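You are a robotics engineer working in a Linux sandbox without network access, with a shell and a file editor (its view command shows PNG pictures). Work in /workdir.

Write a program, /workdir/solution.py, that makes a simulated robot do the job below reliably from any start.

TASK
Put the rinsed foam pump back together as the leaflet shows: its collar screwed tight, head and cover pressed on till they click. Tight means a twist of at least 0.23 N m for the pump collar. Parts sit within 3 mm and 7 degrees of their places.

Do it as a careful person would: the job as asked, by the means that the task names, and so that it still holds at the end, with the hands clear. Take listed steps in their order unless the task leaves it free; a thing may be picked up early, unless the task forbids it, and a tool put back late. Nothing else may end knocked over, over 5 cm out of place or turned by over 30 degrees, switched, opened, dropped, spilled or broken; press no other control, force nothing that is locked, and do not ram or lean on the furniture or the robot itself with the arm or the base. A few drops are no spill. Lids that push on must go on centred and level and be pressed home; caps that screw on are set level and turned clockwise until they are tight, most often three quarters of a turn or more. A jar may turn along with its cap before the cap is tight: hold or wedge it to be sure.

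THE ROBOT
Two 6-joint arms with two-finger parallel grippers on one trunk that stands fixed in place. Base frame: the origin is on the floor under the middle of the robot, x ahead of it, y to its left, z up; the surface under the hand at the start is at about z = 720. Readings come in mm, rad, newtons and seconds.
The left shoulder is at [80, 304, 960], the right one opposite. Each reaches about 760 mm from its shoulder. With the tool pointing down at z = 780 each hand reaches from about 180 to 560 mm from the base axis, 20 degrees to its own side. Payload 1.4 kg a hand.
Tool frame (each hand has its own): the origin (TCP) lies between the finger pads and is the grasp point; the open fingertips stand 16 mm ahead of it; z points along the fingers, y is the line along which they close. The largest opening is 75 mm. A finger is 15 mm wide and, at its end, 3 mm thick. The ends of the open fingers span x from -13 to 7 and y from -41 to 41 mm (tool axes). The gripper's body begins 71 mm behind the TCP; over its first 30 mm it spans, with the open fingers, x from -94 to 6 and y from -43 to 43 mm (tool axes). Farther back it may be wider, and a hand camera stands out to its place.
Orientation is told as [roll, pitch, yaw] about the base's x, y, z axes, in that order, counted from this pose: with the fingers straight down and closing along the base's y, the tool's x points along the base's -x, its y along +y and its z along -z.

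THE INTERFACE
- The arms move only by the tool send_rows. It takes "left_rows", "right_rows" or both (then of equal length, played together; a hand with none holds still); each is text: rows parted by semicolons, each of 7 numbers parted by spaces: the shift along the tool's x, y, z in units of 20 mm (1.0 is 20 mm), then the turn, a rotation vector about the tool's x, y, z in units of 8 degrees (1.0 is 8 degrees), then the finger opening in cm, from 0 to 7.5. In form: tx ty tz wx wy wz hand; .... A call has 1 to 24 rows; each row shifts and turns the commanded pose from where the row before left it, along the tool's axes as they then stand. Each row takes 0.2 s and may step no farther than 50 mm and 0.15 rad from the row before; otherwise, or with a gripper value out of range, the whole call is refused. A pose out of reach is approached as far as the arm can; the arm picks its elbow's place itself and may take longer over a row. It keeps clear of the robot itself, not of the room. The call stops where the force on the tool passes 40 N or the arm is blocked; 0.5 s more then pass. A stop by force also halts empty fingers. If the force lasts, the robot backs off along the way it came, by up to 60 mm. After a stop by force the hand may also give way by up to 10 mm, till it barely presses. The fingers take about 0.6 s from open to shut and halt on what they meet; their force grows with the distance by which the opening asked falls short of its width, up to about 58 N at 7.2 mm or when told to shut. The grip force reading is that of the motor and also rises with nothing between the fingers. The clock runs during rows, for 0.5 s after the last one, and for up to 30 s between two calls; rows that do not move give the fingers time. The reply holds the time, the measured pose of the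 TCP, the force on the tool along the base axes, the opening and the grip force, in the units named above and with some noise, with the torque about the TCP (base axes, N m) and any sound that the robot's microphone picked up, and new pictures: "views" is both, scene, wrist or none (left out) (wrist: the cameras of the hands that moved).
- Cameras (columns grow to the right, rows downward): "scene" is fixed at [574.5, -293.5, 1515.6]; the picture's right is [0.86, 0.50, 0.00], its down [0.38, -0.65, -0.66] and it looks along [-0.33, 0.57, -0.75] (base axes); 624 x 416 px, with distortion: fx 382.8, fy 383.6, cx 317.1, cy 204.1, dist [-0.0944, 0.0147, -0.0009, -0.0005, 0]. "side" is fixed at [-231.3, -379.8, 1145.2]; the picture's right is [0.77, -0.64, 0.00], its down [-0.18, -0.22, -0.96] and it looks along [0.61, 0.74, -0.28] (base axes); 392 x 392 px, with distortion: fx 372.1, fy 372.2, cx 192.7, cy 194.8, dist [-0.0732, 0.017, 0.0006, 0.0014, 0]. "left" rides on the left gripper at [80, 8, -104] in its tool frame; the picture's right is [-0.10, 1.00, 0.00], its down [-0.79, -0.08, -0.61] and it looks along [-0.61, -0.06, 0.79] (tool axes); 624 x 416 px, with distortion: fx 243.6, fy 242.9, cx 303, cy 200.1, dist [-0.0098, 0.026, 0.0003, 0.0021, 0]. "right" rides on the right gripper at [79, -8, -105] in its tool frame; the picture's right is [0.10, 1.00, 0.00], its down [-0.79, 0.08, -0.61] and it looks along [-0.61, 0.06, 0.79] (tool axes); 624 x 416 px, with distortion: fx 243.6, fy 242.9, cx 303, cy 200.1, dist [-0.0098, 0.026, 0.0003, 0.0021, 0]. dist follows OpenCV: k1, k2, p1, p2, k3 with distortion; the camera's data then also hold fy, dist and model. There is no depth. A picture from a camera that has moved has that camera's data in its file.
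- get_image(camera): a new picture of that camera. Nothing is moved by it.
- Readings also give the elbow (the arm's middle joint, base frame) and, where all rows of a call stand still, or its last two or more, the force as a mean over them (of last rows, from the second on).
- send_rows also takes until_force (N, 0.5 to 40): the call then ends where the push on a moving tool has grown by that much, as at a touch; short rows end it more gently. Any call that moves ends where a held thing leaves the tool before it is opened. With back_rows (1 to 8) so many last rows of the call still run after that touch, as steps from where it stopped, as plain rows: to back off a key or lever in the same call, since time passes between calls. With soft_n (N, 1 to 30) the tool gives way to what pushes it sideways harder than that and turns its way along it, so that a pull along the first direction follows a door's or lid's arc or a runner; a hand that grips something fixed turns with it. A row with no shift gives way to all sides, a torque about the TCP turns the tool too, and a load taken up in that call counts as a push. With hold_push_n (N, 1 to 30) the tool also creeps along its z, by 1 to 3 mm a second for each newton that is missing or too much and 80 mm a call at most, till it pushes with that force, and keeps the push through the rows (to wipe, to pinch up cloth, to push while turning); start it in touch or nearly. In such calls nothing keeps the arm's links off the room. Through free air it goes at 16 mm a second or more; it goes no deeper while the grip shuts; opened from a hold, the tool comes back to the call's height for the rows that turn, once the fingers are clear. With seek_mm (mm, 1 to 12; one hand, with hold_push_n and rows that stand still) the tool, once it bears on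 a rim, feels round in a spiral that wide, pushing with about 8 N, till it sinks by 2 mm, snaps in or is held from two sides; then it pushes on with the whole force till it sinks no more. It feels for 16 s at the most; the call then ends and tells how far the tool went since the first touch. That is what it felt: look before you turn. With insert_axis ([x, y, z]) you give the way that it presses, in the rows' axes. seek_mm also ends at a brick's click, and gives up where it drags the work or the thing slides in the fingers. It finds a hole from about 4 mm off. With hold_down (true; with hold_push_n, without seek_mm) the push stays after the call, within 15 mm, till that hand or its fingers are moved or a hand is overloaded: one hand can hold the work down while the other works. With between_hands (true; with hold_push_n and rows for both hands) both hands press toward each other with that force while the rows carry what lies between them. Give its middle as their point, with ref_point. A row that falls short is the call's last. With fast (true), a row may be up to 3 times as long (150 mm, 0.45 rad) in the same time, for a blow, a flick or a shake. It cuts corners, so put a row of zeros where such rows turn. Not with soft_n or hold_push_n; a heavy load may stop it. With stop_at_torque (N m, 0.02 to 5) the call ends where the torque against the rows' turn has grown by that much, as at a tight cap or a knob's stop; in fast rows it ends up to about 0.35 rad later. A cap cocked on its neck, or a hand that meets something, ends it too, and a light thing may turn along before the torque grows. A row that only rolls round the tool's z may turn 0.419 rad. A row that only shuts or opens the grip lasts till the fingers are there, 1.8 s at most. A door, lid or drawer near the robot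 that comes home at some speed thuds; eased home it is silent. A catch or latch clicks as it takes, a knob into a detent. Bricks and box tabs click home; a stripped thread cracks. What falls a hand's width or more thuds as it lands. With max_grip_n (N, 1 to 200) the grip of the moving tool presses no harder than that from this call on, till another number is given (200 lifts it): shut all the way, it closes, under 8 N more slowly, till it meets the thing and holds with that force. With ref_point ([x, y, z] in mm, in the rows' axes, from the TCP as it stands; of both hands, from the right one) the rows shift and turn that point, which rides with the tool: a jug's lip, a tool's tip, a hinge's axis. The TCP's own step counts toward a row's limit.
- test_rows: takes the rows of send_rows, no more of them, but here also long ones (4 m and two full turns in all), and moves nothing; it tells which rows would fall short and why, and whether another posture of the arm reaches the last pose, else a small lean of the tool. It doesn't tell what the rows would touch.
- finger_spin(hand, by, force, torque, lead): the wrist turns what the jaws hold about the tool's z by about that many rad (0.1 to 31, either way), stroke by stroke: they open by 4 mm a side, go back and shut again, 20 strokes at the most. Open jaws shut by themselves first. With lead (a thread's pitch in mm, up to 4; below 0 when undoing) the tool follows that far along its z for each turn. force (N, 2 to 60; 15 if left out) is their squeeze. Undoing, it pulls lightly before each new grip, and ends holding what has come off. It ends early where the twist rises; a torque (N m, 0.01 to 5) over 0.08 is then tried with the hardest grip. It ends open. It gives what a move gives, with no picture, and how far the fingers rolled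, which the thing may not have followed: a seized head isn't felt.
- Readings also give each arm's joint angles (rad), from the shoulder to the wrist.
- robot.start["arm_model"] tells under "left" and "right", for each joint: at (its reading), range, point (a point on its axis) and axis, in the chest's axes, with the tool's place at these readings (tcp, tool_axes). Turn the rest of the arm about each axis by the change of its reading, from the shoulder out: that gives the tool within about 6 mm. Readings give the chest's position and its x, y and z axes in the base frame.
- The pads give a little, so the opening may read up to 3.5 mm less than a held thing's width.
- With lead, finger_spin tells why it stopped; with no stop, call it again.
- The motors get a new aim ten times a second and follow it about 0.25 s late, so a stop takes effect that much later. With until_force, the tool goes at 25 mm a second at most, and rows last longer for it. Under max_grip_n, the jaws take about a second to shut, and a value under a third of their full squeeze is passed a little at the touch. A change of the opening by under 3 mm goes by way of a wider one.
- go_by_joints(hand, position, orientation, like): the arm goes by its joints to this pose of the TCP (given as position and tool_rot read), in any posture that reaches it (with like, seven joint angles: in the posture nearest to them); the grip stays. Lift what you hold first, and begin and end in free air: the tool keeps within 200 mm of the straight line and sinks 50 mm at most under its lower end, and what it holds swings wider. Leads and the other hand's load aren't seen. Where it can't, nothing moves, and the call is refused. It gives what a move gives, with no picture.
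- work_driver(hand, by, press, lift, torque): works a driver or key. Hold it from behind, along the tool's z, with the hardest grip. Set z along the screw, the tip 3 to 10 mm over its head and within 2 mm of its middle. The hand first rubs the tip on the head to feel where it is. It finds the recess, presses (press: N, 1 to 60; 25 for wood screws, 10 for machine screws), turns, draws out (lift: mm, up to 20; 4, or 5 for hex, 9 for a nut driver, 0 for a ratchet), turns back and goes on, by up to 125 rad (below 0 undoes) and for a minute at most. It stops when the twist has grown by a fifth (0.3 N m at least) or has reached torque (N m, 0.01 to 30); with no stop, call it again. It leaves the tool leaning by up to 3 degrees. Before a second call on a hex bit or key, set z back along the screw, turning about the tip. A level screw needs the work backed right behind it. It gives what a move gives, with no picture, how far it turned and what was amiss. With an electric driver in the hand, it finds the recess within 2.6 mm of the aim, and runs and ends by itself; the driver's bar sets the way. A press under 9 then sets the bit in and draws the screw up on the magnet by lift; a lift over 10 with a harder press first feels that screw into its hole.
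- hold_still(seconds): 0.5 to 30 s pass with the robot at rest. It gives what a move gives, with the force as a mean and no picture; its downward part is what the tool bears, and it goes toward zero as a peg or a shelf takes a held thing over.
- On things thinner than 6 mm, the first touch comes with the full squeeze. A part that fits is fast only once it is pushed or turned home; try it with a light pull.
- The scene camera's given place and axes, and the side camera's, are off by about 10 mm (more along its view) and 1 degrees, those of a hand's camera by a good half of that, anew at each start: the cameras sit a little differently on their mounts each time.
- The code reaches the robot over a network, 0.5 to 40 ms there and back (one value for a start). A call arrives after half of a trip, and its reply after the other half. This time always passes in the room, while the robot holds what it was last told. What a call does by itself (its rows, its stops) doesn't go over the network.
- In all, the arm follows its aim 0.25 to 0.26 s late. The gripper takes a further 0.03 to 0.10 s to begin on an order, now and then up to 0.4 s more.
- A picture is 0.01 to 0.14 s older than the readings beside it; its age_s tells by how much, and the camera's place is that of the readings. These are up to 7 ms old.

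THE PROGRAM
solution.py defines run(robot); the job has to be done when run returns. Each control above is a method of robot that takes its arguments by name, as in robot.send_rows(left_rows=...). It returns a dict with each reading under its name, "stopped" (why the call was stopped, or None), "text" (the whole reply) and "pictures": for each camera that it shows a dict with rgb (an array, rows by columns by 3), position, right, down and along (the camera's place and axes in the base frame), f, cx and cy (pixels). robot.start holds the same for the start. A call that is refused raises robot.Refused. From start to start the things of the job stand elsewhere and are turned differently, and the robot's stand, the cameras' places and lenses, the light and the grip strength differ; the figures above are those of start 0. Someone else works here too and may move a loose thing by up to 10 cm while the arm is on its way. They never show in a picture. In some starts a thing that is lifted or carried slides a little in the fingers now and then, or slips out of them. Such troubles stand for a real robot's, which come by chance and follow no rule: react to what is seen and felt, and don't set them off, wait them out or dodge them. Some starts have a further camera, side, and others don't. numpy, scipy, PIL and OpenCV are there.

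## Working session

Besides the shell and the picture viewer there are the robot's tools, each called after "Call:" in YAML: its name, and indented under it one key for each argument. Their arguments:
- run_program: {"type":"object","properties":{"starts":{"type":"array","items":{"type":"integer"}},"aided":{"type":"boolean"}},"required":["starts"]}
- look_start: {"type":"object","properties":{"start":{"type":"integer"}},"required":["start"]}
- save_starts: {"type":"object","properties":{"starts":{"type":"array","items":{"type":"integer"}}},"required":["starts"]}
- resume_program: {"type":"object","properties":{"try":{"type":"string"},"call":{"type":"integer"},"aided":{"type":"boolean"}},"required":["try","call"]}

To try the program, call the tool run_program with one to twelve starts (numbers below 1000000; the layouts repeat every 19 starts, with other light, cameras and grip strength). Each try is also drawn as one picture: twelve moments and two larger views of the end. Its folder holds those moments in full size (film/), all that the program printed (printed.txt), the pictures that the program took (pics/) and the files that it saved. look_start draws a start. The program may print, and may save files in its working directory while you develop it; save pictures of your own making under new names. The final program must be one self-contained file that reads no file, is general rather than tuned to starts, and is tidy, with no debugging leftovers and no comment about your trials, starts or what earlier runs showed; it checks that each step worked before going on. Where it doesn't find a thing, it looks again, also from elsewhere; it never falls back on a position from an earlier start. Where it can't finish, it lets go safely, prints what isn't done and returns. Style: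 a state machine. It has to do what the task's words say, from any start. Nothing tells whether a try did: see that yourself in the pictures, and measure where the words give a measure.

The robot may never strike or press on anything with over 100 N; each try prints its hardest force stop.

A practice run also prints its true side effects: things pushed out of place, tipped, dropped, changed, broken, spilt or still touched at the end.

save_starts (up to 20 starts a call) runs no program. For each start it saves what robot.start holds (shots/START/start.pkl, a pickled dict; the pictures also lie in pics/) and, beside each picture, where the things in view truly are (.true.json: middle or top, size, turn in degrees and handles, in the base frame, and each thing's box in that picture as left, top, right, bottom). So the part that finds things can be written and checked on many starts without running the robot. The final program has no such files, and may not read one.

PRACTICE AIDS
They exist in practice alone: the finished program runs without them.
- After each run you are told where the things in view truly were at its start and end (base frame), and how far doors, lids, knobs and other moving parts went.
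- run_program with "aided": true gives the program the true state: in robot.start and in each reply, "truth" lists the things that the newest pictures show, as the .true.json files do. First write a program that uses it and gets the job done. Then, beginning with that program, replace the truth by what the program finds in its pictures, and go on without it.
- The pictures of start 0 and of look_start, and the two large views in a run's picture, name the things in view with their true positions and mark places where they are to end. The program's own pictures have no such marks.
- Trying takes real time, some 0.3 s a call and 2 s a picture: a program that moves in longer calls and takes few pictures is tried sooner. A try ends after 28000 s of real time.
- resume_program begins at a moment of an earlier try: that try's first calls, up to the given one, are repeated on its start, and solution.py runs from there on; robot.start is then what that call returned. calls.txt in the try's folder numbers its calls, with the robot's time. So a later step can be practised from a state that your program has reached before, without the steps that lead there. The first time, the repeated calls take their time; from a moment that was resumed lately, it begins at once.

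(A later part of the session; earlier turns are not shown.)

Call:
run_program:
  starts: [66,72,73,74,75]
  aided: true

```text
start 66: the program ran to its end; ended at 919 s after 573 calls; force stops 0; side effects: none; picture: runs/045_start66/film.png
truly, at the start (base frame, mm): pump bottle middle [342.0, 370.0, 779.0], turned 75.0 degrees; pump barrel middle [280.0, 329.0, 732.0], turned -95.0 degrees; pump spring middle [367.0, 92.0, 738.0], turned -165.0 degrees; valve pin middle [285.0, 272.0, 748.0], turned -88.0 degrees; pump piston middle [228.0, 159.0, 743.0], turned 21.0 degrees; foam mesh middle [421.0, 196.0, 730.0], turned 176.0 degrees; pump collar middle [245.0, -34.0, 735.0], turned -140.0 degrees; pump head middle [371.0, 22.0, 734.0], turned 170.0 degrees; pump cover middle [340.0, 171.0, 747.0], turned -59.0 degrees; parts holder middle [330.0, 274.0, 762.0], turned -88.0 degrees; filter housing middle [255.0, -195.0, 785.0], turned -90.0 degrees; filter housing middle [343.0, -195.0, 785.0], turned -90.0 degrees; filter housing middle [431.0, -195.0, 785.0], turned -90.0 degrees; leaflet middle [591.0, 193.0, 853.0], turned -88.0 degrees; sediment cartridge middle [255.0, -290.0, 777.0], turned -90.0 degrees; drip grid middle [177.0, -250.0, 733.0], turned -90.0 degrees
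truly, at the end (base frame, mm): pump bottle middle [244.0, 71.0, 779.0], turned 133.0 degrees; pump barrel middle [243.0, 71.0, 789.0], turned 131.0 degrees; pump spring middle [243.0, 72.0, 800.0], turned -55.0 degrees; pump piston middle [244.0, 72.0, 844.0], turned 67.0 degrees; foam mesh middle [244.0, 71.0, 868.0], turned 166.0 degrees; pump collar middle [244.0, 71.0, 841.0], turned 151.0 degrees; pump head middle [246.0, 71.0, 872.0], turned 87.0 degrees; pump cover middle [244.0, 71.0, 867.0], turned -70.0 degrees; sediment cartridge middle [255.0, -290.0, 777.0], turned -90.0 degrees; filter housing middle [255.0, -195.0, 785.0], turned -90.0 degrees; carbon cartridge middle [343.0, -290.0, 777.0], turned -90.0 degrees; filter housing middle [343.0, -195.0, 785.0], turned -90.0 degrees; seal ring middle [195.0, -402.0, 734.0], turned -90.0 degrees; parts holder middle [330.0, 274.0, 762.0], turned -88.0 degrees; drip grid middle [177.0, -250.0, 733.0], turned -90.0 degrees; ceramic cartridge middle [431.0, -290.0, 777.0], turned -90.0 degrees
setback: the barrel is not where it was
The pump is assembled.
END calls 573 pics 102 real 1755 cpu 131 setbacks 1 MB 342

start 72: the program ran to its end; ended at 907 s after 552 calls; force stops 0; side effects: none; picture: runs/045_start72/film.png
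truly, at the start (base frame, mm): pump bottle middle [487.0, 238.0, 779.0], turned 179.0 degrees; pump barrel middle [247.0, 151.0, 732.0], turned 63.0 degrees; pump spring middle [237.0, 20.0, 738.0], turned 51.0 degrees; valve pin middle [321.0, 323.0, 748.0], turned -84.0 degrees; pump piston middle [350.0, 447.0, 743.0], turned -43.0 degrees; foam mesh middle [192.0, 322.0, 730.0], turned -166.0 degrees; pump collar middle [396.0, 148.0, 735.0], turned 127.0 degrees; pump head middle [315.0, -4.0, 734.0], turned 125.0 degrees; pump cover middle [406.0, -40.0, 747.0], turned -113.0 degrees; filter housing middle [305.0, -145.0, 785.0], turned -90.0 degrees; filter housing middle [393.0, -145.0, 785.0], turned -90.0 degrees; parts holder middle [366.0, 328.0, 762.0], turned -84.0 degrees; filter housing middle [481.0, -145.0, 785.0], turned -90.0 degrees; sediment cartridge middle [305.0, -240.0, 777.0], turned -90.0 degrees; drip grid middle [227.0, -200.0, 733.0], turned -90.0 degrees; carbon cartridge middle [393.0, -240.0, 777.0], turned -90.0 degrees
truly, at the end (base frame, mm): pump bottle middle [322.0, 157.0, 779.0], turned -8.0 degrees; pump barrel middle [322.0, 158.0, 789.0], turned -98.0 degrees; pump spring middle [322.0, 158.0, 800.0], turned -1.0 degrees; valve pin middle [322.0, 158.0, 815.0], turned 76.0 degrees; pump piston middle [322.0, 158.0, 844.0], turned 125.0 degrees; pump collar middle [322.0, 157.0, 841.0], turned 152.0 degrees; pump head middle [324.0, 156.0, 872.0], turned 65.0 degrees; pump cover middle [322.0, 157.0, 867.0], turned 48.0 degrees; sediment cartridge middle [305.0, -240.0, 777.0], turned -90.0 degrees; carbon cartridge middle [393.0, -240.0, 777.0], turned -90.0 degrees; seal ring middle [245.0, -352.0, 734.0], turned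 -90.0 degrees; filter housing middle [305.0, -145.0, 785.0], turned -90.0 degrees; parts holder middle [366.0, 328.0, 762.0], turned -84.0 degrees; seal ring middle [245.0, -440.0, 734.0], turned -90.0 degrees; drip grid middle [227.0, -200.0, 733.0], turned -90.0 degrees; filter housing middle [393.0, -145.0, 785.0], turned -90.0 degrees
The pump is assembled.
END calls 552 pics 96 real 1651 cpu 107 setbacks 0 MB 337

start 73: the program ran to its end; ended at 1019 s after 624 calls; force stops 0; side effects: none; picture: runs/045_start73/film.png
truly, at the start (base frame, mm): pump bottle middle [396.0, 244.0, 779.0], turned 10.0 degrees; pump barrel middle [430.0, 389.0, 734.0], turned 157.0 degrees; pump spring middle [303.0, 271.0, 738.0], turned 4.0 degrees; valve pin middle [257.0, 349.0, 748.0], turned -89.0 degrees; pump piston middle [281.0, 457.0, 743.0], turned 83.0 degrees; foam mesh middle [297.0, 229.0, 730.0], turned -146.0 degrees; pump collar middle [353.0, -18.0, 735.0], turned -46.0 degrees; pump head middle [226.0, 181.0, 734.0], turned 65.0 degrees; pump cover middle [219.0, 81.0, 747.0], turned -112.0 degrees; ceramic cartridge middle [431.0, -240.0, 777.0], turned -90.0 degrees; carbon cartridge middle [343.0, -240.0, 777.0], turned -90.0 degrees; filter housing middle [431.0, -145.0, 785.0], turned -90.0 degrees; sediment cartridge middle [255.0, -240.0, 777.0], turned -90.0 degrees; filter housing middle [343.0, -145.0, 785.0], turned -90.0 degrees; water filter base middle [360.0, -440.0, 750.0], turned -90.0 degrees; filter housing middle [255.0, -145.0, 785.0], turned -90.0 degrees
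truly, at the end (base frame, mm): pump bottle middle [339.0, 132.0, 779.0], turned -86.0 degrees; pump barrel middle [338.0, 132.0, 789.0], turned -45.0 degrees; pump spring middle [337.0, 132.0, 800.0], turned 3.0 degrees; valve pin middle [337.0, 132.0, 815.0], turned 120.0 degrees; pump piston middle [338.0, 132.0, 844.0], turned -30.0 degrees; foam mesh middle [338.0, 132.0, 868.0], turned 114.0 degrees; pump collar middle [339.0, 132.0, 841.0], turned 30.0 degrees; pump head middle [340.0, 130.0, 872.0], turned 37.0 degrees; pump cover middle [339.0, 132.0, 867.0], turned -9.0 degrees; sediment cartridge middle [255.0, -240.0, 777.0], turned -90.0 degrees; carbon cartridge middle [343.0, -240.0, 777.0], turned -90.0 degrees; parts holder middle [301.0, 349.0, 762.0], turned -89.0 degrees; seal ring middle [195.0, -352.0, 734.0], turned -90.0 degrees; filter housing middle [255.0, -145.0, 785.0], turned -90.0 degrees; filter housing middle [343.0, -145.0, 785.0], turned -90.0 degrees; ceramic cartridge middle [431.0, -240.0, 777.0], turned -90.0 degrees
setback: the head is not where it was
setback: the head's nozzle would be between the fingers
The pump is assembled.
END calls 624 pics 106 real 1724 cpu 133 setbacks 2 MB 345

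start 74: the program ran to its end; ended at 672 s after 408 calls; force stops 0; side effects: none; picture: runs/045_start74/film.png
truly, at the start (base frame, mm): pump bottle middle [296.0, 210.0, 779.0], turned 71.0 degrees; pump barrel middle [406.0, 444.0, 732.0], turned -48.0 degrees; pump spring middle [228.0, 423.0, 738.0], turned -150.0 degrees; valve pin middle [332.0, 310.0, 748.0], turned -87.0 degrees; pump piston middle [479.0, -18.0, 743.0], turned 152.0 degrees; foam mesh middle [448.0, 440.0, 730.0], turned 50.0 degrees; pump collar middle [383.0, 180.0, 735.0], turned 96.0 degrees; pump head middle [496.0, 212.0, 734.0], turned -9.0 degrees; pump cover middle [344.0, 58.0, 747.0], turned -173.0 degrees; parts holder middle [377.0, 313.0, 762.0], turned -87.0 degrees; filter housing middle [305.0, -145.0, 785.0], turned -90.0 degrees; filter housing middle [393.0, -145.0, 785.0], turned -90.0 degrees; filter housing middle [481.0, -145.0, 785.0], turned -90.0 degrees; drip grid middle [227.0, -200.0, 733.0], turned -90.0 degrees; sediment cartridge middle [305.0, -240.0, 777.0], turned -90.0 degrees; carbon cartridge middle [393.0, -240.0, 777.0], turned -90.0 degrees
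truly, at the end (base frame, mm): pump bottle middle [259.0, 165.0, 779.0], turned 63.0 degrees; pump barrel middle [259.0, 166.0, 789.0], turned -1.0 degrees; pump spring middle [258.0, 166.0, 800.0], turned -81.0 degrees; pump piston middle [269.0, 170.0, 852.0], turned 123.0 degrees; foam mesh middle [448.0, 440.0, 730.0], turned 50.0 degrees; pump collar middle [-13.0, 197.0, 61.0], turned -155.0 degrees; pump head middle [496.0, 212.0, 734.0], turned -9.0 degrees; pump cover middle [344.0, 58.0, 747.0], turned -173.0 degrees; sediment cartridge middle [305.0, -240.0, 777.0], turned -90.0 degrees; seal ring middle [245.0, -352.0, 734.0], turned -90.0 degrees; carbon cartridge middle [393.0, -240.0, 777.0], turned -90.0 degrees; filter housing middle [305.0, -145.0, 785.0], turned -90.0 degrees; seal ring middle [245.0, -440.0, 734.0], turned -90.0 degrees; parts holder middle [376.0, 313.0, 762.0], turned -87.0 degrees; seal rest middle [245.0, -440.0, 726.0], turned -90.0 degrees; drip grid middle [227.0, -200.0, 733.0], turned -90.0 degrees
setback: there is no place for the collar
setback: there is no place for the collar
setback: there is no place for the collar
Not done: the collar is not fitted; the mesh is not fitted; the head is not fitted; the co
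END calls 408 pics 91 real 1126 cpu 142 setbacks 20 MB 346

start 75: the program ran to its end; ended at 886 s after 541 calls; force stops 0; side effects: none; picture: runs/045_start75/film.png
truly, at the start (base frame, mm): pump bottle middle [318.0, 224.0, 779.0], turned -6.0 degrees; pump barrel middle [417.0, 309.0, 732.0], turned 2.0 degrees; pump spring middle [232.0, 177.0, 738.0], turned -170.0 degrees; valve pin middle [241.0, 338.0, 748.0], turned -108.0 degrees; pump piston middle [386.0, -27.0, 743.0], turned 170.0 degrees; foam mesh middle [412.0, 147.0, 730.0], turned 117.0 degrees; pump collar middle [231.0, -111.0, 735.0], turned 165.0 degrees; pump head middle [217.0, 52.0, 734.0], turned 94.0 degrees; pump cover middle [335.0, 121.0, 747.0], turned -152.0 degrees; filter housing middle [255.0, -195.0, 785.0], turned -90.0 degrees; filter housing middle [343.0, -195.0, 785.0], turned -90.0 degrees; parts holder middle [284.0, 324.0, 762.0], turned -108.0 degrees; filter housing middle [431.0, -195.0, 785.0], turned -90.0 degrees; sediment cartridge middle [255.0, -290.0, 777.0], turned -90.0 degrees; leaflet middle [571.0, 207.0, 853.0], turned -89.0 degrees; carbon cartridge middle [343.0, -290.0, 777.0], turned -90.0 degrees
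truly, at the end (base frame, mm): pump bottle middle [248.0, 222.0, 779.0], turned 61.0 degrees; pump barrel middle [248.0, 221.0, 789.0], turned 137.0 degrees; pump spring middle [249.0, 221.0, 800.0], turned 18.0 degrees; valve pin middle [249.0, 221.0, 815.0], turned -119.0 degrees; pump piston middle [248.0, 222.0, 844.0], turned -164.0 degrees; foam mesh middle [249.0, 222.0, 868.0], turned 48.0 degrees; pump collar middle [248.0, 222.0, 841.0], turned 84.0 degrees; pump head middle [251.0, 220.0, 872.0], turned 56.0 degrees; pump cover middle [248.0, 222.0, 867.0], turned 179.0 degrees; sediment cartridge middle [255.0, -290.0, 777.0], turned -90.0 degrees; carbon cartridge middle [343.0, -290.0, 777.0], turned -90.0 degrees; filter housing middle [255.0, -195.0, 785.0], turned -90.0 degrees; filter housing middle [343.0, -195.0, 785.0], turned -90.0 degrees; parts holder middle [284.0, 324.0, 762.0], turned -108.0 degrees; ceramic cartridge middle [431.0, -290.0, 777.0], turned -90.0 degrees; seal ring middle [195.0, -402.0, 734.0], turned -90.0 degrees
setback: the head's nozzle would be between the fingers
The pump is assembled.
END calls 541 pics 97 real 1538 cpu 115 setbacks 1 MB 340
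```

```bash
cd /workdir; grep -n "FETCH piston" runs/045_start74/log.txt; awk '/FETCH piston/{f=1} f' runs/045_start74/log.txt | cut -c1-330 | head -90
```

```text
50:FETCH piston call179 real502 sim321
FETCH piston call179 real502 sim321
  grip l pinch38 play22 aside0 skew0.0 lean0.15 m1.4 
  022_pick_piston l d[ 0.2 -0.4 -0.9] s0.72 tilt0 T[-8.2  9.1 -0.3] 0
  023_pick_piston l d[0.6 0.7 0.3] s0.62 tilt0 T[-7.5  9.8  0. ] 0
  gap 11.8 12.4
INSERT piston call192 real523 sim341
  024_cmp_piston m1.7/0.8/1.4/0.8 foot141.0 d[0.4 0.5] tilt1.4 lift0.0 bot0.73 bar0.93 pis0.80 T foot141 d[1. 1.] tilt2
  025_cmp_piston m1.7/0.8/1.4/0.8 foot132.5 d[ 0.1 -0.5] tilt1.2 lift-0.1 bot0.75 bar0.84 pis0.82 T foot132 d[1. 0.] tilt1
    steer 0.6/6.5/-0 0.4/4.7/1 1.0/3.4/1 0.5/0.9/0 0.8/0.9/-1 0.7/0.6/-1 0.8/1.3/-1 0.4/1.1/0 1.0/0.6/0 0.5/0.2/1 0.4/-1.2/1 0.6/-2.0/0 0.0/11.6/-1 0.0/6.7/1 0.6/4.6/1 0.0/1.2/2 2.8/1.3/3 5.3/1.1/3 7.9/1.0/7
CHECK piston call223 real591 sim380
  026_cmp_piston m1.8/0.7/1.5/0.7 CHECK 0.0 tilt0.7 bot0.75 bar0.93 pis0.81 T -0.1 tilt0
FETCH collar call224 real595 sim381
  grip l pinch9 play22 aside0 skew0.0 lean0.00 m2.0 
  027_pick_collar l d[ 0.5  0.3 -1.4] s0.68 tilt0 T[-11.7   6.9  -1.3] 0
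  028_pick_collar l d[ 0.6  0.4 -0.9] s0.60 tilt0 T[-11.1   7.3  -2.2] 0
  gap 49.7 50.8
INSERT collar call239 real621 sim406
  029_cmp_collar m1.7/0.7/2.1/0.8 foot174.1 d[-2.4  0. ] tilt1.6 lift0.8 bot0.83 bar0.90 pis0.63 col0.60 T foot173 d[-1. -1.] tilt1
  030_cmp_collar m1.0/0.7/2.0/0.8 foot149.1 d[1.5 1.4] tilt0.5 lift-0.3 bot0.83 bar0.85 pis0.81 col0.63 T foot149 d[3. 0.] tilt1
    steer 0.6/5.1/0 0.5/3.4/0 0.1/2.0/1 0.7/0.1/1 0.2/-1.8/2 0.3/-2.5/4 5.0/12.3/4 9.5/11.9/8
CHECK collar call262 real683 sim441
  031_cmp_collar m1.2/0.7/0.7/0.5 CHECK 8.8 tilt1.8 bot0.68 bar0.00 pis0.36 col0.44 T 18.0 tilt12
setback: the collar is not seated
RECOVER collar call263 real687 sim442
FETCH collar call265 real690 sim446
  grip l pinch9 play22 aside0 skew0.0 lean0.15 m1.2 
  032_pick_collar l d[ 0.7 -1.8  1.4] s0.63 tilt2 T[-9.1  1.5 -7.8] 12
  033_pick_collar l d[0.6 1.5 0.8] s0.63 tilt2 T[-8.6  3.1 -7. ] 12
  gap 50.9 50.8
INSERT collar call279 real716 sim469
  034_cmp_collar m1.8/0.6/1.3/0.5 foot176.3 d[-1.4  0.1] tilt2.1 lift1.7 bot0.73 bar0.88 pis0.12 col0.67 T foot179 d[11.  2.] tilt13
  035_cmp_collar m1.3/0.6/1.2/0.7 foot150.4 d[-4.5 -4.1] tilt5.2 lift1.9 bot0.72 bar0.66 pis0.09 col0.77 T foot153 d[8. 0.] tilt11
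    steer 1.4/7.6/14
  caught
  036_cmp_collar m1.0/0.7/1.1/0.6 foot151.3 d[5.7 0.6] tilt1.1 lift0.2 bot0.76 bar0.77 pis0.05 col0.37 T foot153 d[23.  7.] tilt39
    steer 1.3/7.9/11
  caught
  037_cmp_collar m1.4/0.7/1.2/0.6 foot151.5 d[-1.2  1.3] tilt2.6 lift0.2 bot0.72 bar0.81 pis0.05 col0.47 T foot154 d[16.  7.] tilt37
    steer 0.8/8.0/9
  caught
  038_cmp_collar m1.4/0.6/1.2/0.6 foot152.0 d[-1.4  1. ] tilt1.5 lift0.2 bot0.71 bar0.76 pis0.05 col0.49 T foot153 d[16.  7.] tilt36
    steer 1.7/8.5/10
  caught
  039_cmp_collar m1.5/0.5/1.2/0.6 foot152.3 d[0.5 2.4] tilt2.1 lift0.0 bot0.75 bar0.82 pis0.00 col0.51 T foot153 d[17.  6.] tilt35
    steer 2.5/8.9/12
  caught
  040_cmp_collar m1.5/0.5/1.2/0.6 foot151.9 d[-0.3 -0.2] tilt1.9 lift0.7 bot0.73 bar0.82 pis0.00 col0.48 T foot153 d[17.  4.] tilt35
    steer 1.2/8.9/13
  caught
setback: the collar does not go in
RECOVER collar call336 real857 sim543
INSERT collar call337 real859 sim545
  041_cmp_collar m1.9/0.6/1.2/0.6 foot171.5 d[-0.5  0.8] tilt1.2 lift1.7 bot0.69 bar0.82 pis0.12 col0.54 T foot173 d[18.  6.] tilt35
  042_cmp_collar m1.6/0.6/1.2/0.6 foot152.0 d[ 0.4 -0.4] tilt2.1 lift0.6 bot0.72 bar0.81 pis0.07 col0.50 T foot153 d[17.  5.] tilt34
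    steer 0.6/8.4/16
  caught
  043_cmp_collar m1.5/0.5/1.2/0.6 foot151.8 d[-1.1  1.4] tilt0.8 lift0.7 bot0.68 bar0.83 pis0.00 col0.51 T foot153 d[17.  5.] tilt36
    steer 0.6/8.6/10
  caught
  044_cmp_collar m1.6/0.6/1.2/0.6 foot150.8 d[-0.9  0.7] tilt1.5 lift0.4 bot0.68 bar0.83 pis0.12 col0.41 T foot152 d[18.  4.] tilt36
    steer 1.3/8.9/10
  caught
  045_cmp_collar m1.5/0.6/1.2/0.6 foot152.1 d[-0.1  0.9] tilt1.4 lift0.0 bot0.69 bar0.83 pis0.11 col0.50 T foot153 d[18.  3.] tilt36
    steer 1.2/9.2/11
  caught
  046_cmp_collar m1.4/0.6/1.2/0.6 foot150.8 d[-0.7 -0.8] tilt1.3 lift-0.0 bot0.75 bar0.76 pis0.04 col0.44 T foot152 d[18.  1.] tilt35
    steer 2.8/9.0/14
  caught
  047_cmp_collar m1.4/0.6/1.1/0.7 foot150.3 d[ 1.  -0.6] tilt1.6 lift-0.1 bot0.81 bar0.81 pis0.05 col0.48 T foot151 d[19.  2.] tilt35
    steer 1.5/9.1/13
  caught
setback: the collar does not go in
RECOVER collar call388 real986 sim603
SET_ASIDE collar call389 real989 sim604
setback: there is no place for the collar
RECOVER collar call389 real993 sim604
PUT_DOWN collar call390 real999 sim609
SET_ASIDE collar call390 real999 sim609
setback: there is no place for the collar
RECOVER collar call390 real1003 sim609
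PUT_DOWN collar call390 real1003 sim609
SET_ASIDE collar call390 real1003 sim609
setback: there is no place for the collar
RECOVER collar call390 real1009 sim609
PUT_DOWN collar call390 real1009 sim609
SET_ASIDE collar call390 real1009 sim609
setback: there is no place for the collar
RECOVER collar call390 real1013 sim609
PUT_DOWN collar call390 real1013 sim609
SET_ASIDE collar call390 real1013 sim609
```

```bash
cat /tmp/d0.txt /tmp/d1.txt | grep -v "| OK calls\|| N OK calls" | cut -c1-420; cat /tmp/d0.txt /tmp/d1.txt | wc -l
```

```text
87
```

```bash
cd /workdir/dev; cat ov.py | head -30; python3 ov.py 045_start74 29 30 31 32 33 34; ls ../runs/045_start74/ov | head -0; grep -n "" ../runs/045_start74/calls.txt | sed -n 240,266p | cut -c1-260
```

```text
import sys,glob,cv2; sys.path.insert(0,'/workdir/dev'); from mont import mont
import numpy as np
run=glob.glob('/workdir/runs/%s'%sys.argv[1])[0]; ims=[];labels=[]
for k in sys.argv[2:]:
    for f in sorted(glob.glob('%s/ov/%03d_*.jpg'%(run,int(k)))):
        im=cv2.imread(f)
        for j in range(im.shape[1]//420): ims.append(im[:,j*420:(j+1)*420]); labels.append(f.split('/')[-1][:-4])
mont(ims,'/tmp/m.png',4,1,labels)
240:240 411.6 s send_rows
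241:241 414.4 s send_rows
242:242 415.1 s send_rows
243:243 420.4 s send_rows
244:244 421.5 s send_rows
245:245 422.2 s send_rows
246:246 425.9 s send_rows
247:247 426.7 s send_rows
248:248 427.4 s send_rows
249:249 429.9 s send_rows
250:250 430.7 s send_rows
251:251 431.4 s send_rows
252:252 432.1 s send_rows
253:253 432.8 s send_rows
254:254 433.5 s send_rows
255:255 434.2 s send_rows
256:256 435.0 s send_rows
257:257 435.9 s send_rows
258:258 436.8 s send_rows
259:259 437.5 s send_rows
260:260 438.4 s send_rows
261:261 439.9 s send_rows
262:262 441.1 s send_rows
263:263 441.8 s send_rows
264:264 443.9 s send_rows
265:265 446.2 s send_rows
266:266 452.6 s send_rows
```

View /tmp/m.png

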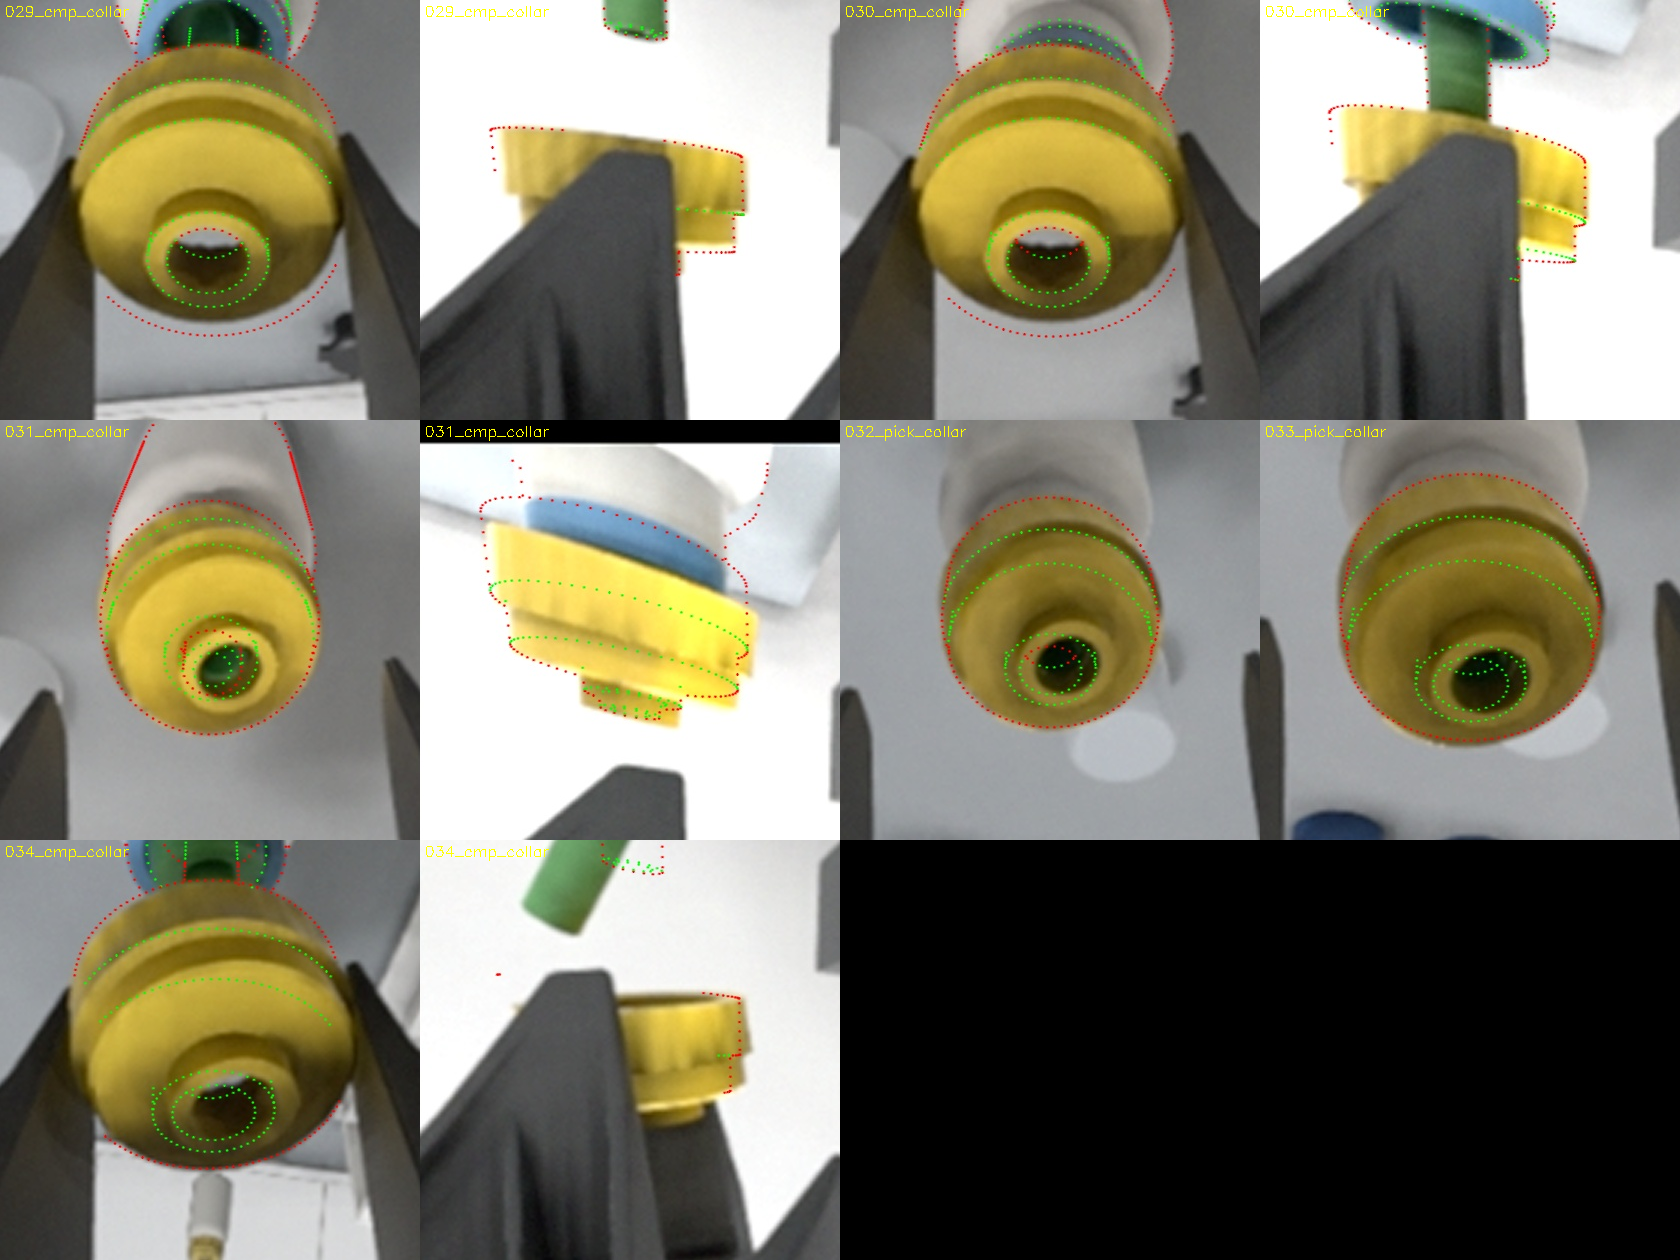

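```bash
cd /workdir; for r in runs/04[0-5]_*; do awk -v R=$(basename $r) '/^INSERT collar/{f=1} /^SCREW|^FETCH mesh/{f=0} f&&/cmp_collar.*foot1[45]/{a=$0} f&&/steer/{n=split($0,s," "); split(a,w,"foot"); sub(/lift.*col/,"col",w[2]); print R, w[2], "|T", w[3], "|", s[n-3],s[n-2],s[n-1],s[n]} f&&/CHECK [0-9-]/{split($0,w,"CHECK"); print "        ->",w[2]}' $r/log.txt; done | cut -c1-190 | grep -v "start74" | paste - - | cut -c1-250 | sed 's/  */ /g' | head -60
```

```text
040_start19 150.1 d[-0.4 -0.7] tilt0.9 col0.60 T |T 149 d[0. 0.] tilt1 | 0.2/-1.2/2 0.8/-1.9/4 0.6/-2.0/6 0.7/-2.1/6	040_start19 150.7 d[-0.1 0.5] tilt2.3 col0.54 T |T 151 d[1. 1.] tilt1 | 0.5/-0.8/1 0.1/-1.6/4 5.1/12.4/1 10.1/12.2/6
040_start19 150.5 d[-1.3 -2.4] tilt1.1 col0.86 T |T 151 d[1. 0.] tilt3 | 0.2/0.0/2 0.1/-0.1/2 0.3/-0.2/5 0.3/-0.4/4	040_start19 150.7 d[0.3 0.5] tilt0.3 col0.85 T |T 151 d[2. 2.] tilt1 | 0.2/-1.0/0 0.2/-1.5/2 4.2/11.5/4 8.1/11.2/7
040_start19 151.5 d[0.5 1.4] tilt0.6 col0.85 T |T 152 d[2. 3.] tilt1 | 0.5/-0.8/0 0.0/-2.2/2 4.8/12.1/2 9.3/11.8/6	040_start19 152.1 d[0.1 0.6] tilt0.2 col0.86 T |T 152 d[1. 2.] tilt1 | 0.2/0.6/-1 1.0/-0.7/2 0.4/-1.6/1 4.4/11.7/6
040_start19 149.7 d[2.5 0.7] tilt1.0 col0.81 T |T 152 d[0. 3.] tilt1 | 1.4/-1.0/2 1.4/-1.3/3 1.5/-1.6/4 1.9/-1.5/4	040_start19 152.4 d[0.6 1.4] tilt0.1 col0.81 T |T 154 d[1. 2.] tilt0 | 0.4/4.2/0 0.3/1.4/2 0.3/-1.3/2 0.7/-1.4/3
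 -> 4.3 tilt0.6 bot0.80 bar0.00 pis0.85 col0.96 T 6.0 tilt0	040_start20 150.0 d[ 0.2 -0.4] tilt1.0 col0.86 T |T 153 d[2. 1.] tilt3 | 4.0/11.3/4 0.1/3.3/0 0.0/-0.2/-1 0.3/-1.4/1
 -> 4.9 tilt0.6 bot0.71 bar0.00 pis0.79 col0.95 T 6.0 tilt0	040_start22 149.4 d[-0.1 1.2] tilt2.9 col0.85 T |T 151 d[1. 2.] tilt1 | 4.5/-1.2/2 5.0/-1.2/3 5.4/-1.2/1 5.9/-1.2/3
 -> 4.3 tilt1.2 bot0.80 bar0.00 pis0.81 col0.93 T 6.0 tilt0	040_start24 150.8 d[-1.6 -1.2] tilt0.5 col0.83 T |T 152 d[-1. -1.] tilt1 | 0.8/1.8/1 0.4/-1.3/1 0.9/-1.2/-0 1.2/-1.4/-0
 -> 4.9 tilt1.2 bot0.64 bar0.00 pis0.89 col0.98 T 6.0 tilt0	040_start26 |T | 1.3/2.6/0 0.0/-1.8/2 1.7/-2.9/2 4.3/-2.9/4
040_start26 |T | 1.0/-1.3/-1 2.8/-2.2/-1 5.7/-2.0/-1 8.2/-2.3/1	040_start26 150.3 d[0.2 1.2] tilt0.4 col0.64 T |T 149 d[-1. 2.] tilt1 | 2.3/5.7/0 0.8/1.4/1 3.3/1.3/1 5.8/1.1/4
 -> 4.9 tilt0.4 bot0.71 bar0.00 pis0.82 col0.88 T 6.0 tilt0	040_start29 149.3 d[1. 1.] tilt0.2 col0.84 T |T 151 d[2. 2.] tilt2 | 0.8/5.4/-0 0.1/2.0/1 0.0/-1.0/1 0.4/-1.3/1
 -> 4.2 tilt1.2 bot0.80 bar0.00 pis0.60 col0.94 T 6.0 tilt0	040_start32 150.4 d[ 1.3 -1.3] tilt0.6 col0.62 T |T 151 d[ 3. -1.] tilt1 | 0.0/3.3/1 0.1/0.7/-0 2.4/0.6/4 4.5/0.5/5
 -> 5.4 tilt1.4 bot0.80 bar0.00 pis0.67 col0.90 T 6.0 tilt0	041_start38 150.6 d[ 2.2 -1.3] tilt0.0 col0.97 T |T 151 d[4. 0.] tilt1 | 0.3/3.0/0 0.4/1.1/1 0.4/-1.0/1 5.2/12.5/5
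041_start38 151.4 d[-1.1 0.2] tilt0.2 col0.96 T |T 152 d[1. 1.] tilt2 | 0.4/0.0/1 0.4/-0.1/3 0.5/-0.1/4 0.7/-0.4/6	041_start38 151.7 d[-0.7 0.7] tilt0.4 col0.97 T |T 152 d[1. 2.] tilt2 | 0.5/0.0/2 0.5/-0.3/4 0.4/-0.5/5 1.5/-0.7/6
041_start38 152.0 d[1.4 1. ] tilt0.8 col0.97 T |T 153 d[2. 2.] tilt1 | 0.5/-1.0/0 0.1/-2.0/3 4.8/12.1/1 9.5/12.0/6	041_start38 152.4 d[ 0.1 -0.1] tilt0.2 col0.97 T |T 153 d[2. 1.] tilt2 | 0.4/0.2/1 0.2/0.1/2 0.7/-0.3/4 0.7/-0.4/6
041_start38 150.1 d[0.3 0.4] tilt0.4 col0.96 T |T 151 d[1. 1.] tilt1 | 0.6/7.9/0 1.0/5.6/2 3.7/5.6/3 6.2/5.4/6	 -> 4.5 tilt0.9 bot0.46 bar0.00 pis0.91 col0.93 T 6.0 tilt0
041_start41 151.3 d[ 1.1 -1.1] tilt0.8 col0.86 T |T 154 d[ 3. -1.] tilt3 | 0.6/-0.4/0 0.2/-0.8/2 0.2/-2.0/1 5.0/12.3/5	041_start41 151.9 d[0.6 0.4] tilt0.1 col0.88 T |T 154 d[3. 1.] tilt3 | 0.4/-1.7/2 1.6/-2.2/6 4.9/12.2/2 9.1/11.6/5
041_start41 150.8 d[-0.1 -0.2] tilt0.7 col0.86 T |T 153 d[2. 0.] tilt3 | 0.5/-0.3/0 0.2/-1.1/0 4.8/12.1/4 9.0/11.5/8	041_start41 151.5 d[ 0. -0.9] tilt0.1 col0.88 T |T 154 d[3. 0.] tilt4 | 1.3/-0.0/-0 0.3/-2.0/2 4.4/11.7/4 8.6/11.5/7
041_start41 151.4 d[0.1 0.3] tilt0.2 col0.87 T |T 154 d[3. 1.] tilt4 | 0.7/-0.1/1 1.0/-1.8/2 4.7/12.0/3 9.0/11.7/5	041_start41 151.5 d[-0.1 -0.2] tilt0.1 col0.87 T |T 154 d[2. 1.] tilt4 | 0.2/-0.2/0 0.2/-2.4/2 4.7/12.0/3 8.7/11.3/5
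041_start41 150.0 d[ 1.8 -0.3] tilt0.5 col0.93 T |T 152 d[4. 0.] tilt4 | 0.6/-1.2/1 1.0/-2.3/3 4.3/11.6/4 8.2/11.2/8	041_start41 151.3 d[0.7 0.1] tilt0.5 col0.88 T |T 154 d[2. 1.] tilt3 | 0.8/-1.2/0 0.3/-2.0/3 4.2/11.5/3 8.1/11.2/5
041_start41 152.4 d[-0.7 -0.9] tilt0.2 col0.86 T |T 155 d[1. 0.] tilt4 | 0.1/1.8/0 0.4/-0.1/1 0.4/-1.9/2 4.7/12.0/5	041_start41 151.0 d[1.1 0.1] tilt0.3 col0.88 T |T 153 d[3. 1.] tilt4 | 0.0/3.8/0 0.9/2.0/1 2.3/0.7/2 2.2/-1.8/4
 -> 5.2 tilt1.5 bot0.81 bar0.00 pis0.89 col0.97 T 6.0 tilt0	041_start45 151.3 d[0.6 1.3] tilt0.5 col0.96 T |T 151 d[2. 3.] tilt2 | 0.4/-1.6/4 0.2/-1.7/7 0.6/-1.9/4 1.6/-2.2/7
041_start45 151.1 d[-1.1 0.4] tilt0.2 col0.97 T |T 151 d[0. 2.] tilt1 | 0.7/-0.4/1 0.3/-1.0/0 0.5/-1.5/1 0.1/-2.0/3	041_start45 151.1 d[-0.9 -1.6] tilt0.5 col0.92 T |T 152 d[1. 0.] tilt1 | 0.2/0.6/2 0.3/0.4/5 0.4/0.3/5 0.3/0.2/5
041_start45 152.5 d[ 1.6 -0.5] tilt0.1 col0.90 T |T 152 d[3. 1.] tilt2 | 0.6/0.5/5 0.6/0.6/8 0.6/0.3/8 0.5/0.2/9	041_start45 150.0 d[0.4 1.5] tilt0.1 col0.91 T |T 152 d[1. 2.] tilt1 | 1.3/-0.2/1 1.2/-1.0/0 4.2/11.5/4 8.1/11.2/8
041_start45 151.4 d[-0.1 1. ] tilt0.8 col0.92 T |T 153 d[1. 2.] tilt1 | 0.2/1.6/-1 1.4/0.0/1 3.1/0.0/4 4.6/-0.2/6	 -> 3.6 tilt1.6 bot0.45 bar0.00 pis0.85 col0.94 T 6.0 tilt0
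041_start51 150.7 d[0.3 0.3] tilt0.5 col0.66 T |T 150 d[1. 0.] tilt1 | 0.0/3.3/-2 0.3/0.9/1 2.8/0.8/3 5.1/0.6/5	 -> 5.2 tilt0.6 bot0.77 bar0.00 pis0.75 col0.85 T 6.0 tilt0
041_start55 151.7 d[0.4 0.8] tilt0.2 col0.64 T |T 152 d[1. 0.] tilt1 | 0.7/0.2/3 2.1/-0.2/2 3.3/-0.5/3 4.4/-0.6/5	 -> 5.3 tilt1.0 bot0.80 bar0.00 pis0.81 col0.84 T 6.0 tilt0
043_start58 149.3 d[ 0.4 -0.7] tilt0.4 col0.93 T |T 151 d[2. 0.] tilt2 | 0.7/-0.5/1 0.3/-2.3/2 3.2/10.5/0 6.2/10.2/7	043_start58 151.5 d[0.7 1.4] tilt0.1 col0.92 T |T 153 d[1. 2.] tilt2 | 0.2/-1.0/1 0.9/-2.1/0 3.6/10.9/4 7.0/10.7/6
043_start58 152.3 d[0.2 0.7] tilt0.1 col0.93 T |T 154 d[2. 1.] tilt2 | 1.4/-0.9/1 2.4/-0.7/5 3.0/-1.1/3 3.6/-1.1/6	 -> 4.6 tilt0.6 bot0.80 bar0.00 pis0.82 col0.90 T 6.0 tilt0
043_start59 148.8 d[0.9 0.1] tilt1.1 col0.92 T |T 150 d[2. 1.] tilt1 | 2.2/-0.8/2 3.0/-0.8/3 3.6/-1.2/3 4.1/-1.1/6	 -> 5.4 tilt2.1 bot0.51 bar0.00 pis0.78 col0.88 T 6.0 tilt0
043_start60 151.9 d[0.8 0.1] tilt1.0 col0.70 T |T 152 d[1. 0.] tilt0 | 1.4/2.6/1 2.1/0.6/3 3.8/0.0/5 5.4/-0.1/7	 -> 5.0 tilt1.0 bot0.85 bar0.00 pis0.79 col0.89 T 6.0 tilt0
043_start61 150.0 d[ 0.5 -1.8] tilt0.0 col0.86 T |T 150 d[ 0. -1.] tilt1 | 0.6/0.1/1 2.4/0.1/1 4.2/0.1/3 5.8/-0.1/5	 -> 4.6 tilt0.6 bot0.69 bar0.00 pis0.71 col0.93 T 6.0 tilt0
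043_start62 152.5 d[ 0.6 -0.5] tilt0.2 col0.75 T |T 152 d[ 1. -1.] tilt2 | 0.2/1.3/-0 0.9/-0.4/1 0.8/-1.7/0 4.6/11.9/5	043_start62 151.7 d[-0.5 -0.6] tilt0.2 col0.73 T |T 152 d[0. 0.] tilt1 | 1.2/-0.7/2 2.1/-0.7/6 3.0/-0.9/5 3.8/-0.9/7
 -> 5.0 tilt1.2 bot0.50 bar0.00 pis0.84 col0.93 T 6.0 tilt0	043_start63 150.8 d[ 0.7 -1.6] tilt0.1 col0.87 T |T 151 d[ 1. -1.] tilt1 | 0.6/-0.1/2 0.5/-0.3/2 0.2/-0.5/2 0.1/-0.5/4
043_start63 152.0 d[-0.1 0.8] tilt0.3 col0.86 T |T 152 d[0. 2.] tilt1 | 0.3/-0.0/0 0.3/-0.0/2 0.4/-0.3/1 0.4/-0.8/2	043_start63 151.5 d[0.2 0.6] tilt0.2 col0.86 T |T 152 d[0. 1.] tilt1 | 0.0/0.4/2 0.5/-0.1/1 0.2/-0.4/2 0.3/-0.9/4
043_start63 149.9 d[0.8 0.6] tilt0.3 col0.88 T |T 150 d[1. 2.] tilt1 | 3.2/-0.9/4 4.3/-0.7/2 5.3/-0.7/3 6.1/-0.9/3	 -> 4.9 tilt1.0 bot0.94 bar0.00 pis0.89 col0.86 T 6.0 tilt0
043_start67 149.2 d[0.8 1.3] tilt0.5 col0.95 T |T 150 d[1. 1.] tilt0 | 0.0/6.5/-1 1.8/5.7/1 4.3/5.5/2 6.8/5.3/5	 -> 5.2 tilt1.0 bot0.83 bar0.00 pis0.75 col0.88 T 6.0 tilt0
044_start128 149.7 d[ 0.8 -2.2] tilt1.1 col0.88 T |T 150 d[ 2. -2.] tilt1 | 0.3/0.1/1 0.5/-0.7/2 4.8/12.1/3 9.5/12.0/7	 -> 5.0 tilt1.4 bot0.79 bar0.00 pis0.71 col0.90 T 6.0 tilt0
044_start64 149.9 d[0.5 0.5] tilt1.0 col0.89 T |T 151 d[1. 2.] tilt3 | 0.8/-0.8/3 0.5/-1.4/4 1.1/-1.7/6 0.8/-1.6/7	044_start64 151.0 d[-0.1 -0.4] tilt0.6 col0.91 T |T 153 d[1. 1.] tilt3 | 3.6/-1.2/2 4.3/-1.1/3 5.0/-1.0/2 5.7/-1.0/4
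 -> 4.9 tilt2.1 bot0.84 bar0.00 pis0.84 col0.87 T 6.0 tilt0	044_start65 150.2 d[1.5 0.6] tilt0.7 col0.89 T |T 152 d[1. 2.] tilt1 | 0.0/4.2/0 0.6/2.2/-1 0.1/-1.1/0 0.3/-1.5/-0
 -> 4.6 tilt0.8 bot0.82 bar0.00 pis0.85 col0.97 T 6.0 tilt0	044_start68 150.1 d[-0.5 -0.3] tilt0.2 col0.63 T |T 151 d[0. 0.] tilt1 | 1.6/-0.1/3 3.1/-0.2/2 4.5/-0.4/4 5.8/-0.4/4
 -> 4.1 tilt0.4 bot0.80 bar0.00 pis0.82 col0.85 T 6.0 tilt0	044_start69 150.2 d[-0.8 -1.2] tilt2.1 col0.78 T |T 151 d[ 0. -1.] tilt1 | 2.8/-1.0/3 3.5/-1.0/4 4.1/-1.1/4 4.6/-1.2/7
 -> 5.1 tilt0.7 bot0.75 bar0.00 pis0.79 col0.89 T 6.0 tilt0	044_start70 151.5 d[0.3 0.1] tilt1.3 col0.68 T |T 152 d[2. 1.] tilt2 | 0.0/0.4/-0 1.9/0.2/2 4.0/0.3/4 5.5/-0.2/7
 -> 5.1 tilt1.4 bot0.78 bar0.00 pis0.88 col0.87 T 6.0 tilt0	044_start81 151.4 d[-0.2 -0.2] tilt0.3 col0.77 T |T 152 d[0. 0.] tilt1 | 1.5/-1.0/5 2.2/-1.0/5 2.9/-1.0/6 3.5/-1.2/7
 -> 4.7 tilt1.3 bot0.50 bar0.00 pis0.87 col0.96 T 6.0 tilt0	045_start66 150.1 d[ 0.5 -0.8] tilt0.8 col0.87 T |T 152 d[1. 0.] tilt3 | 4.5/3.4/3 3.0/-0.8/3 4.1/-0.6/4 5.1/-0.7/5
 -> 5.1 tilt0.6 bot0.77 bar0.00 pis0.86 col0.91 T 6.0 tilt0	045_start72 150.7 d[0.5 0.1] tilt0.2 col0.91 T |T 152 d[0. 1.] tilt2 | 0.0/-0.2/3 1.7/-0.0/1 3.3/-0.0/2 4.9/-0.1/4
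 -> 4.8 tilt1.1 bot0.77 bar0.00 pis0.77 col0.87 T 6.0 tilt0	045_start73 150.5 d[1.1 0.4] tilt0.6 col0.92 T |T 151 d[2. 1.] tilt2 | 4.0/-1.0/4 4.6/-1.1/3 5.2/-1.1/4 5.5/-1.4/4
 -> 4.2 tilt1.7 bot0.81 bar0.00 pis0.88 col0.88 T 6.0 tilt0	 -> 8.8 tilt1.8 bot0.68 bar0.00 pis0.36 col0.44 T 18.0 tilt12
045_start75 150.8 d[-3. -0.9] tilt0.4 col0.88 T |T 152 d[-3. 0.] tilt1 | 0.3/-0.5/0 0.7/-1.6/0 3.9/11.2/4 7.6/11.0/5	 -> 4.6 tilt1.5 bot0.86 bar0.00 pis0.72 col0.92 T 6.0 tilt0awk: fatal: cannot open file `runs/042_start57/log.txt' for reading: No such file or directory
```

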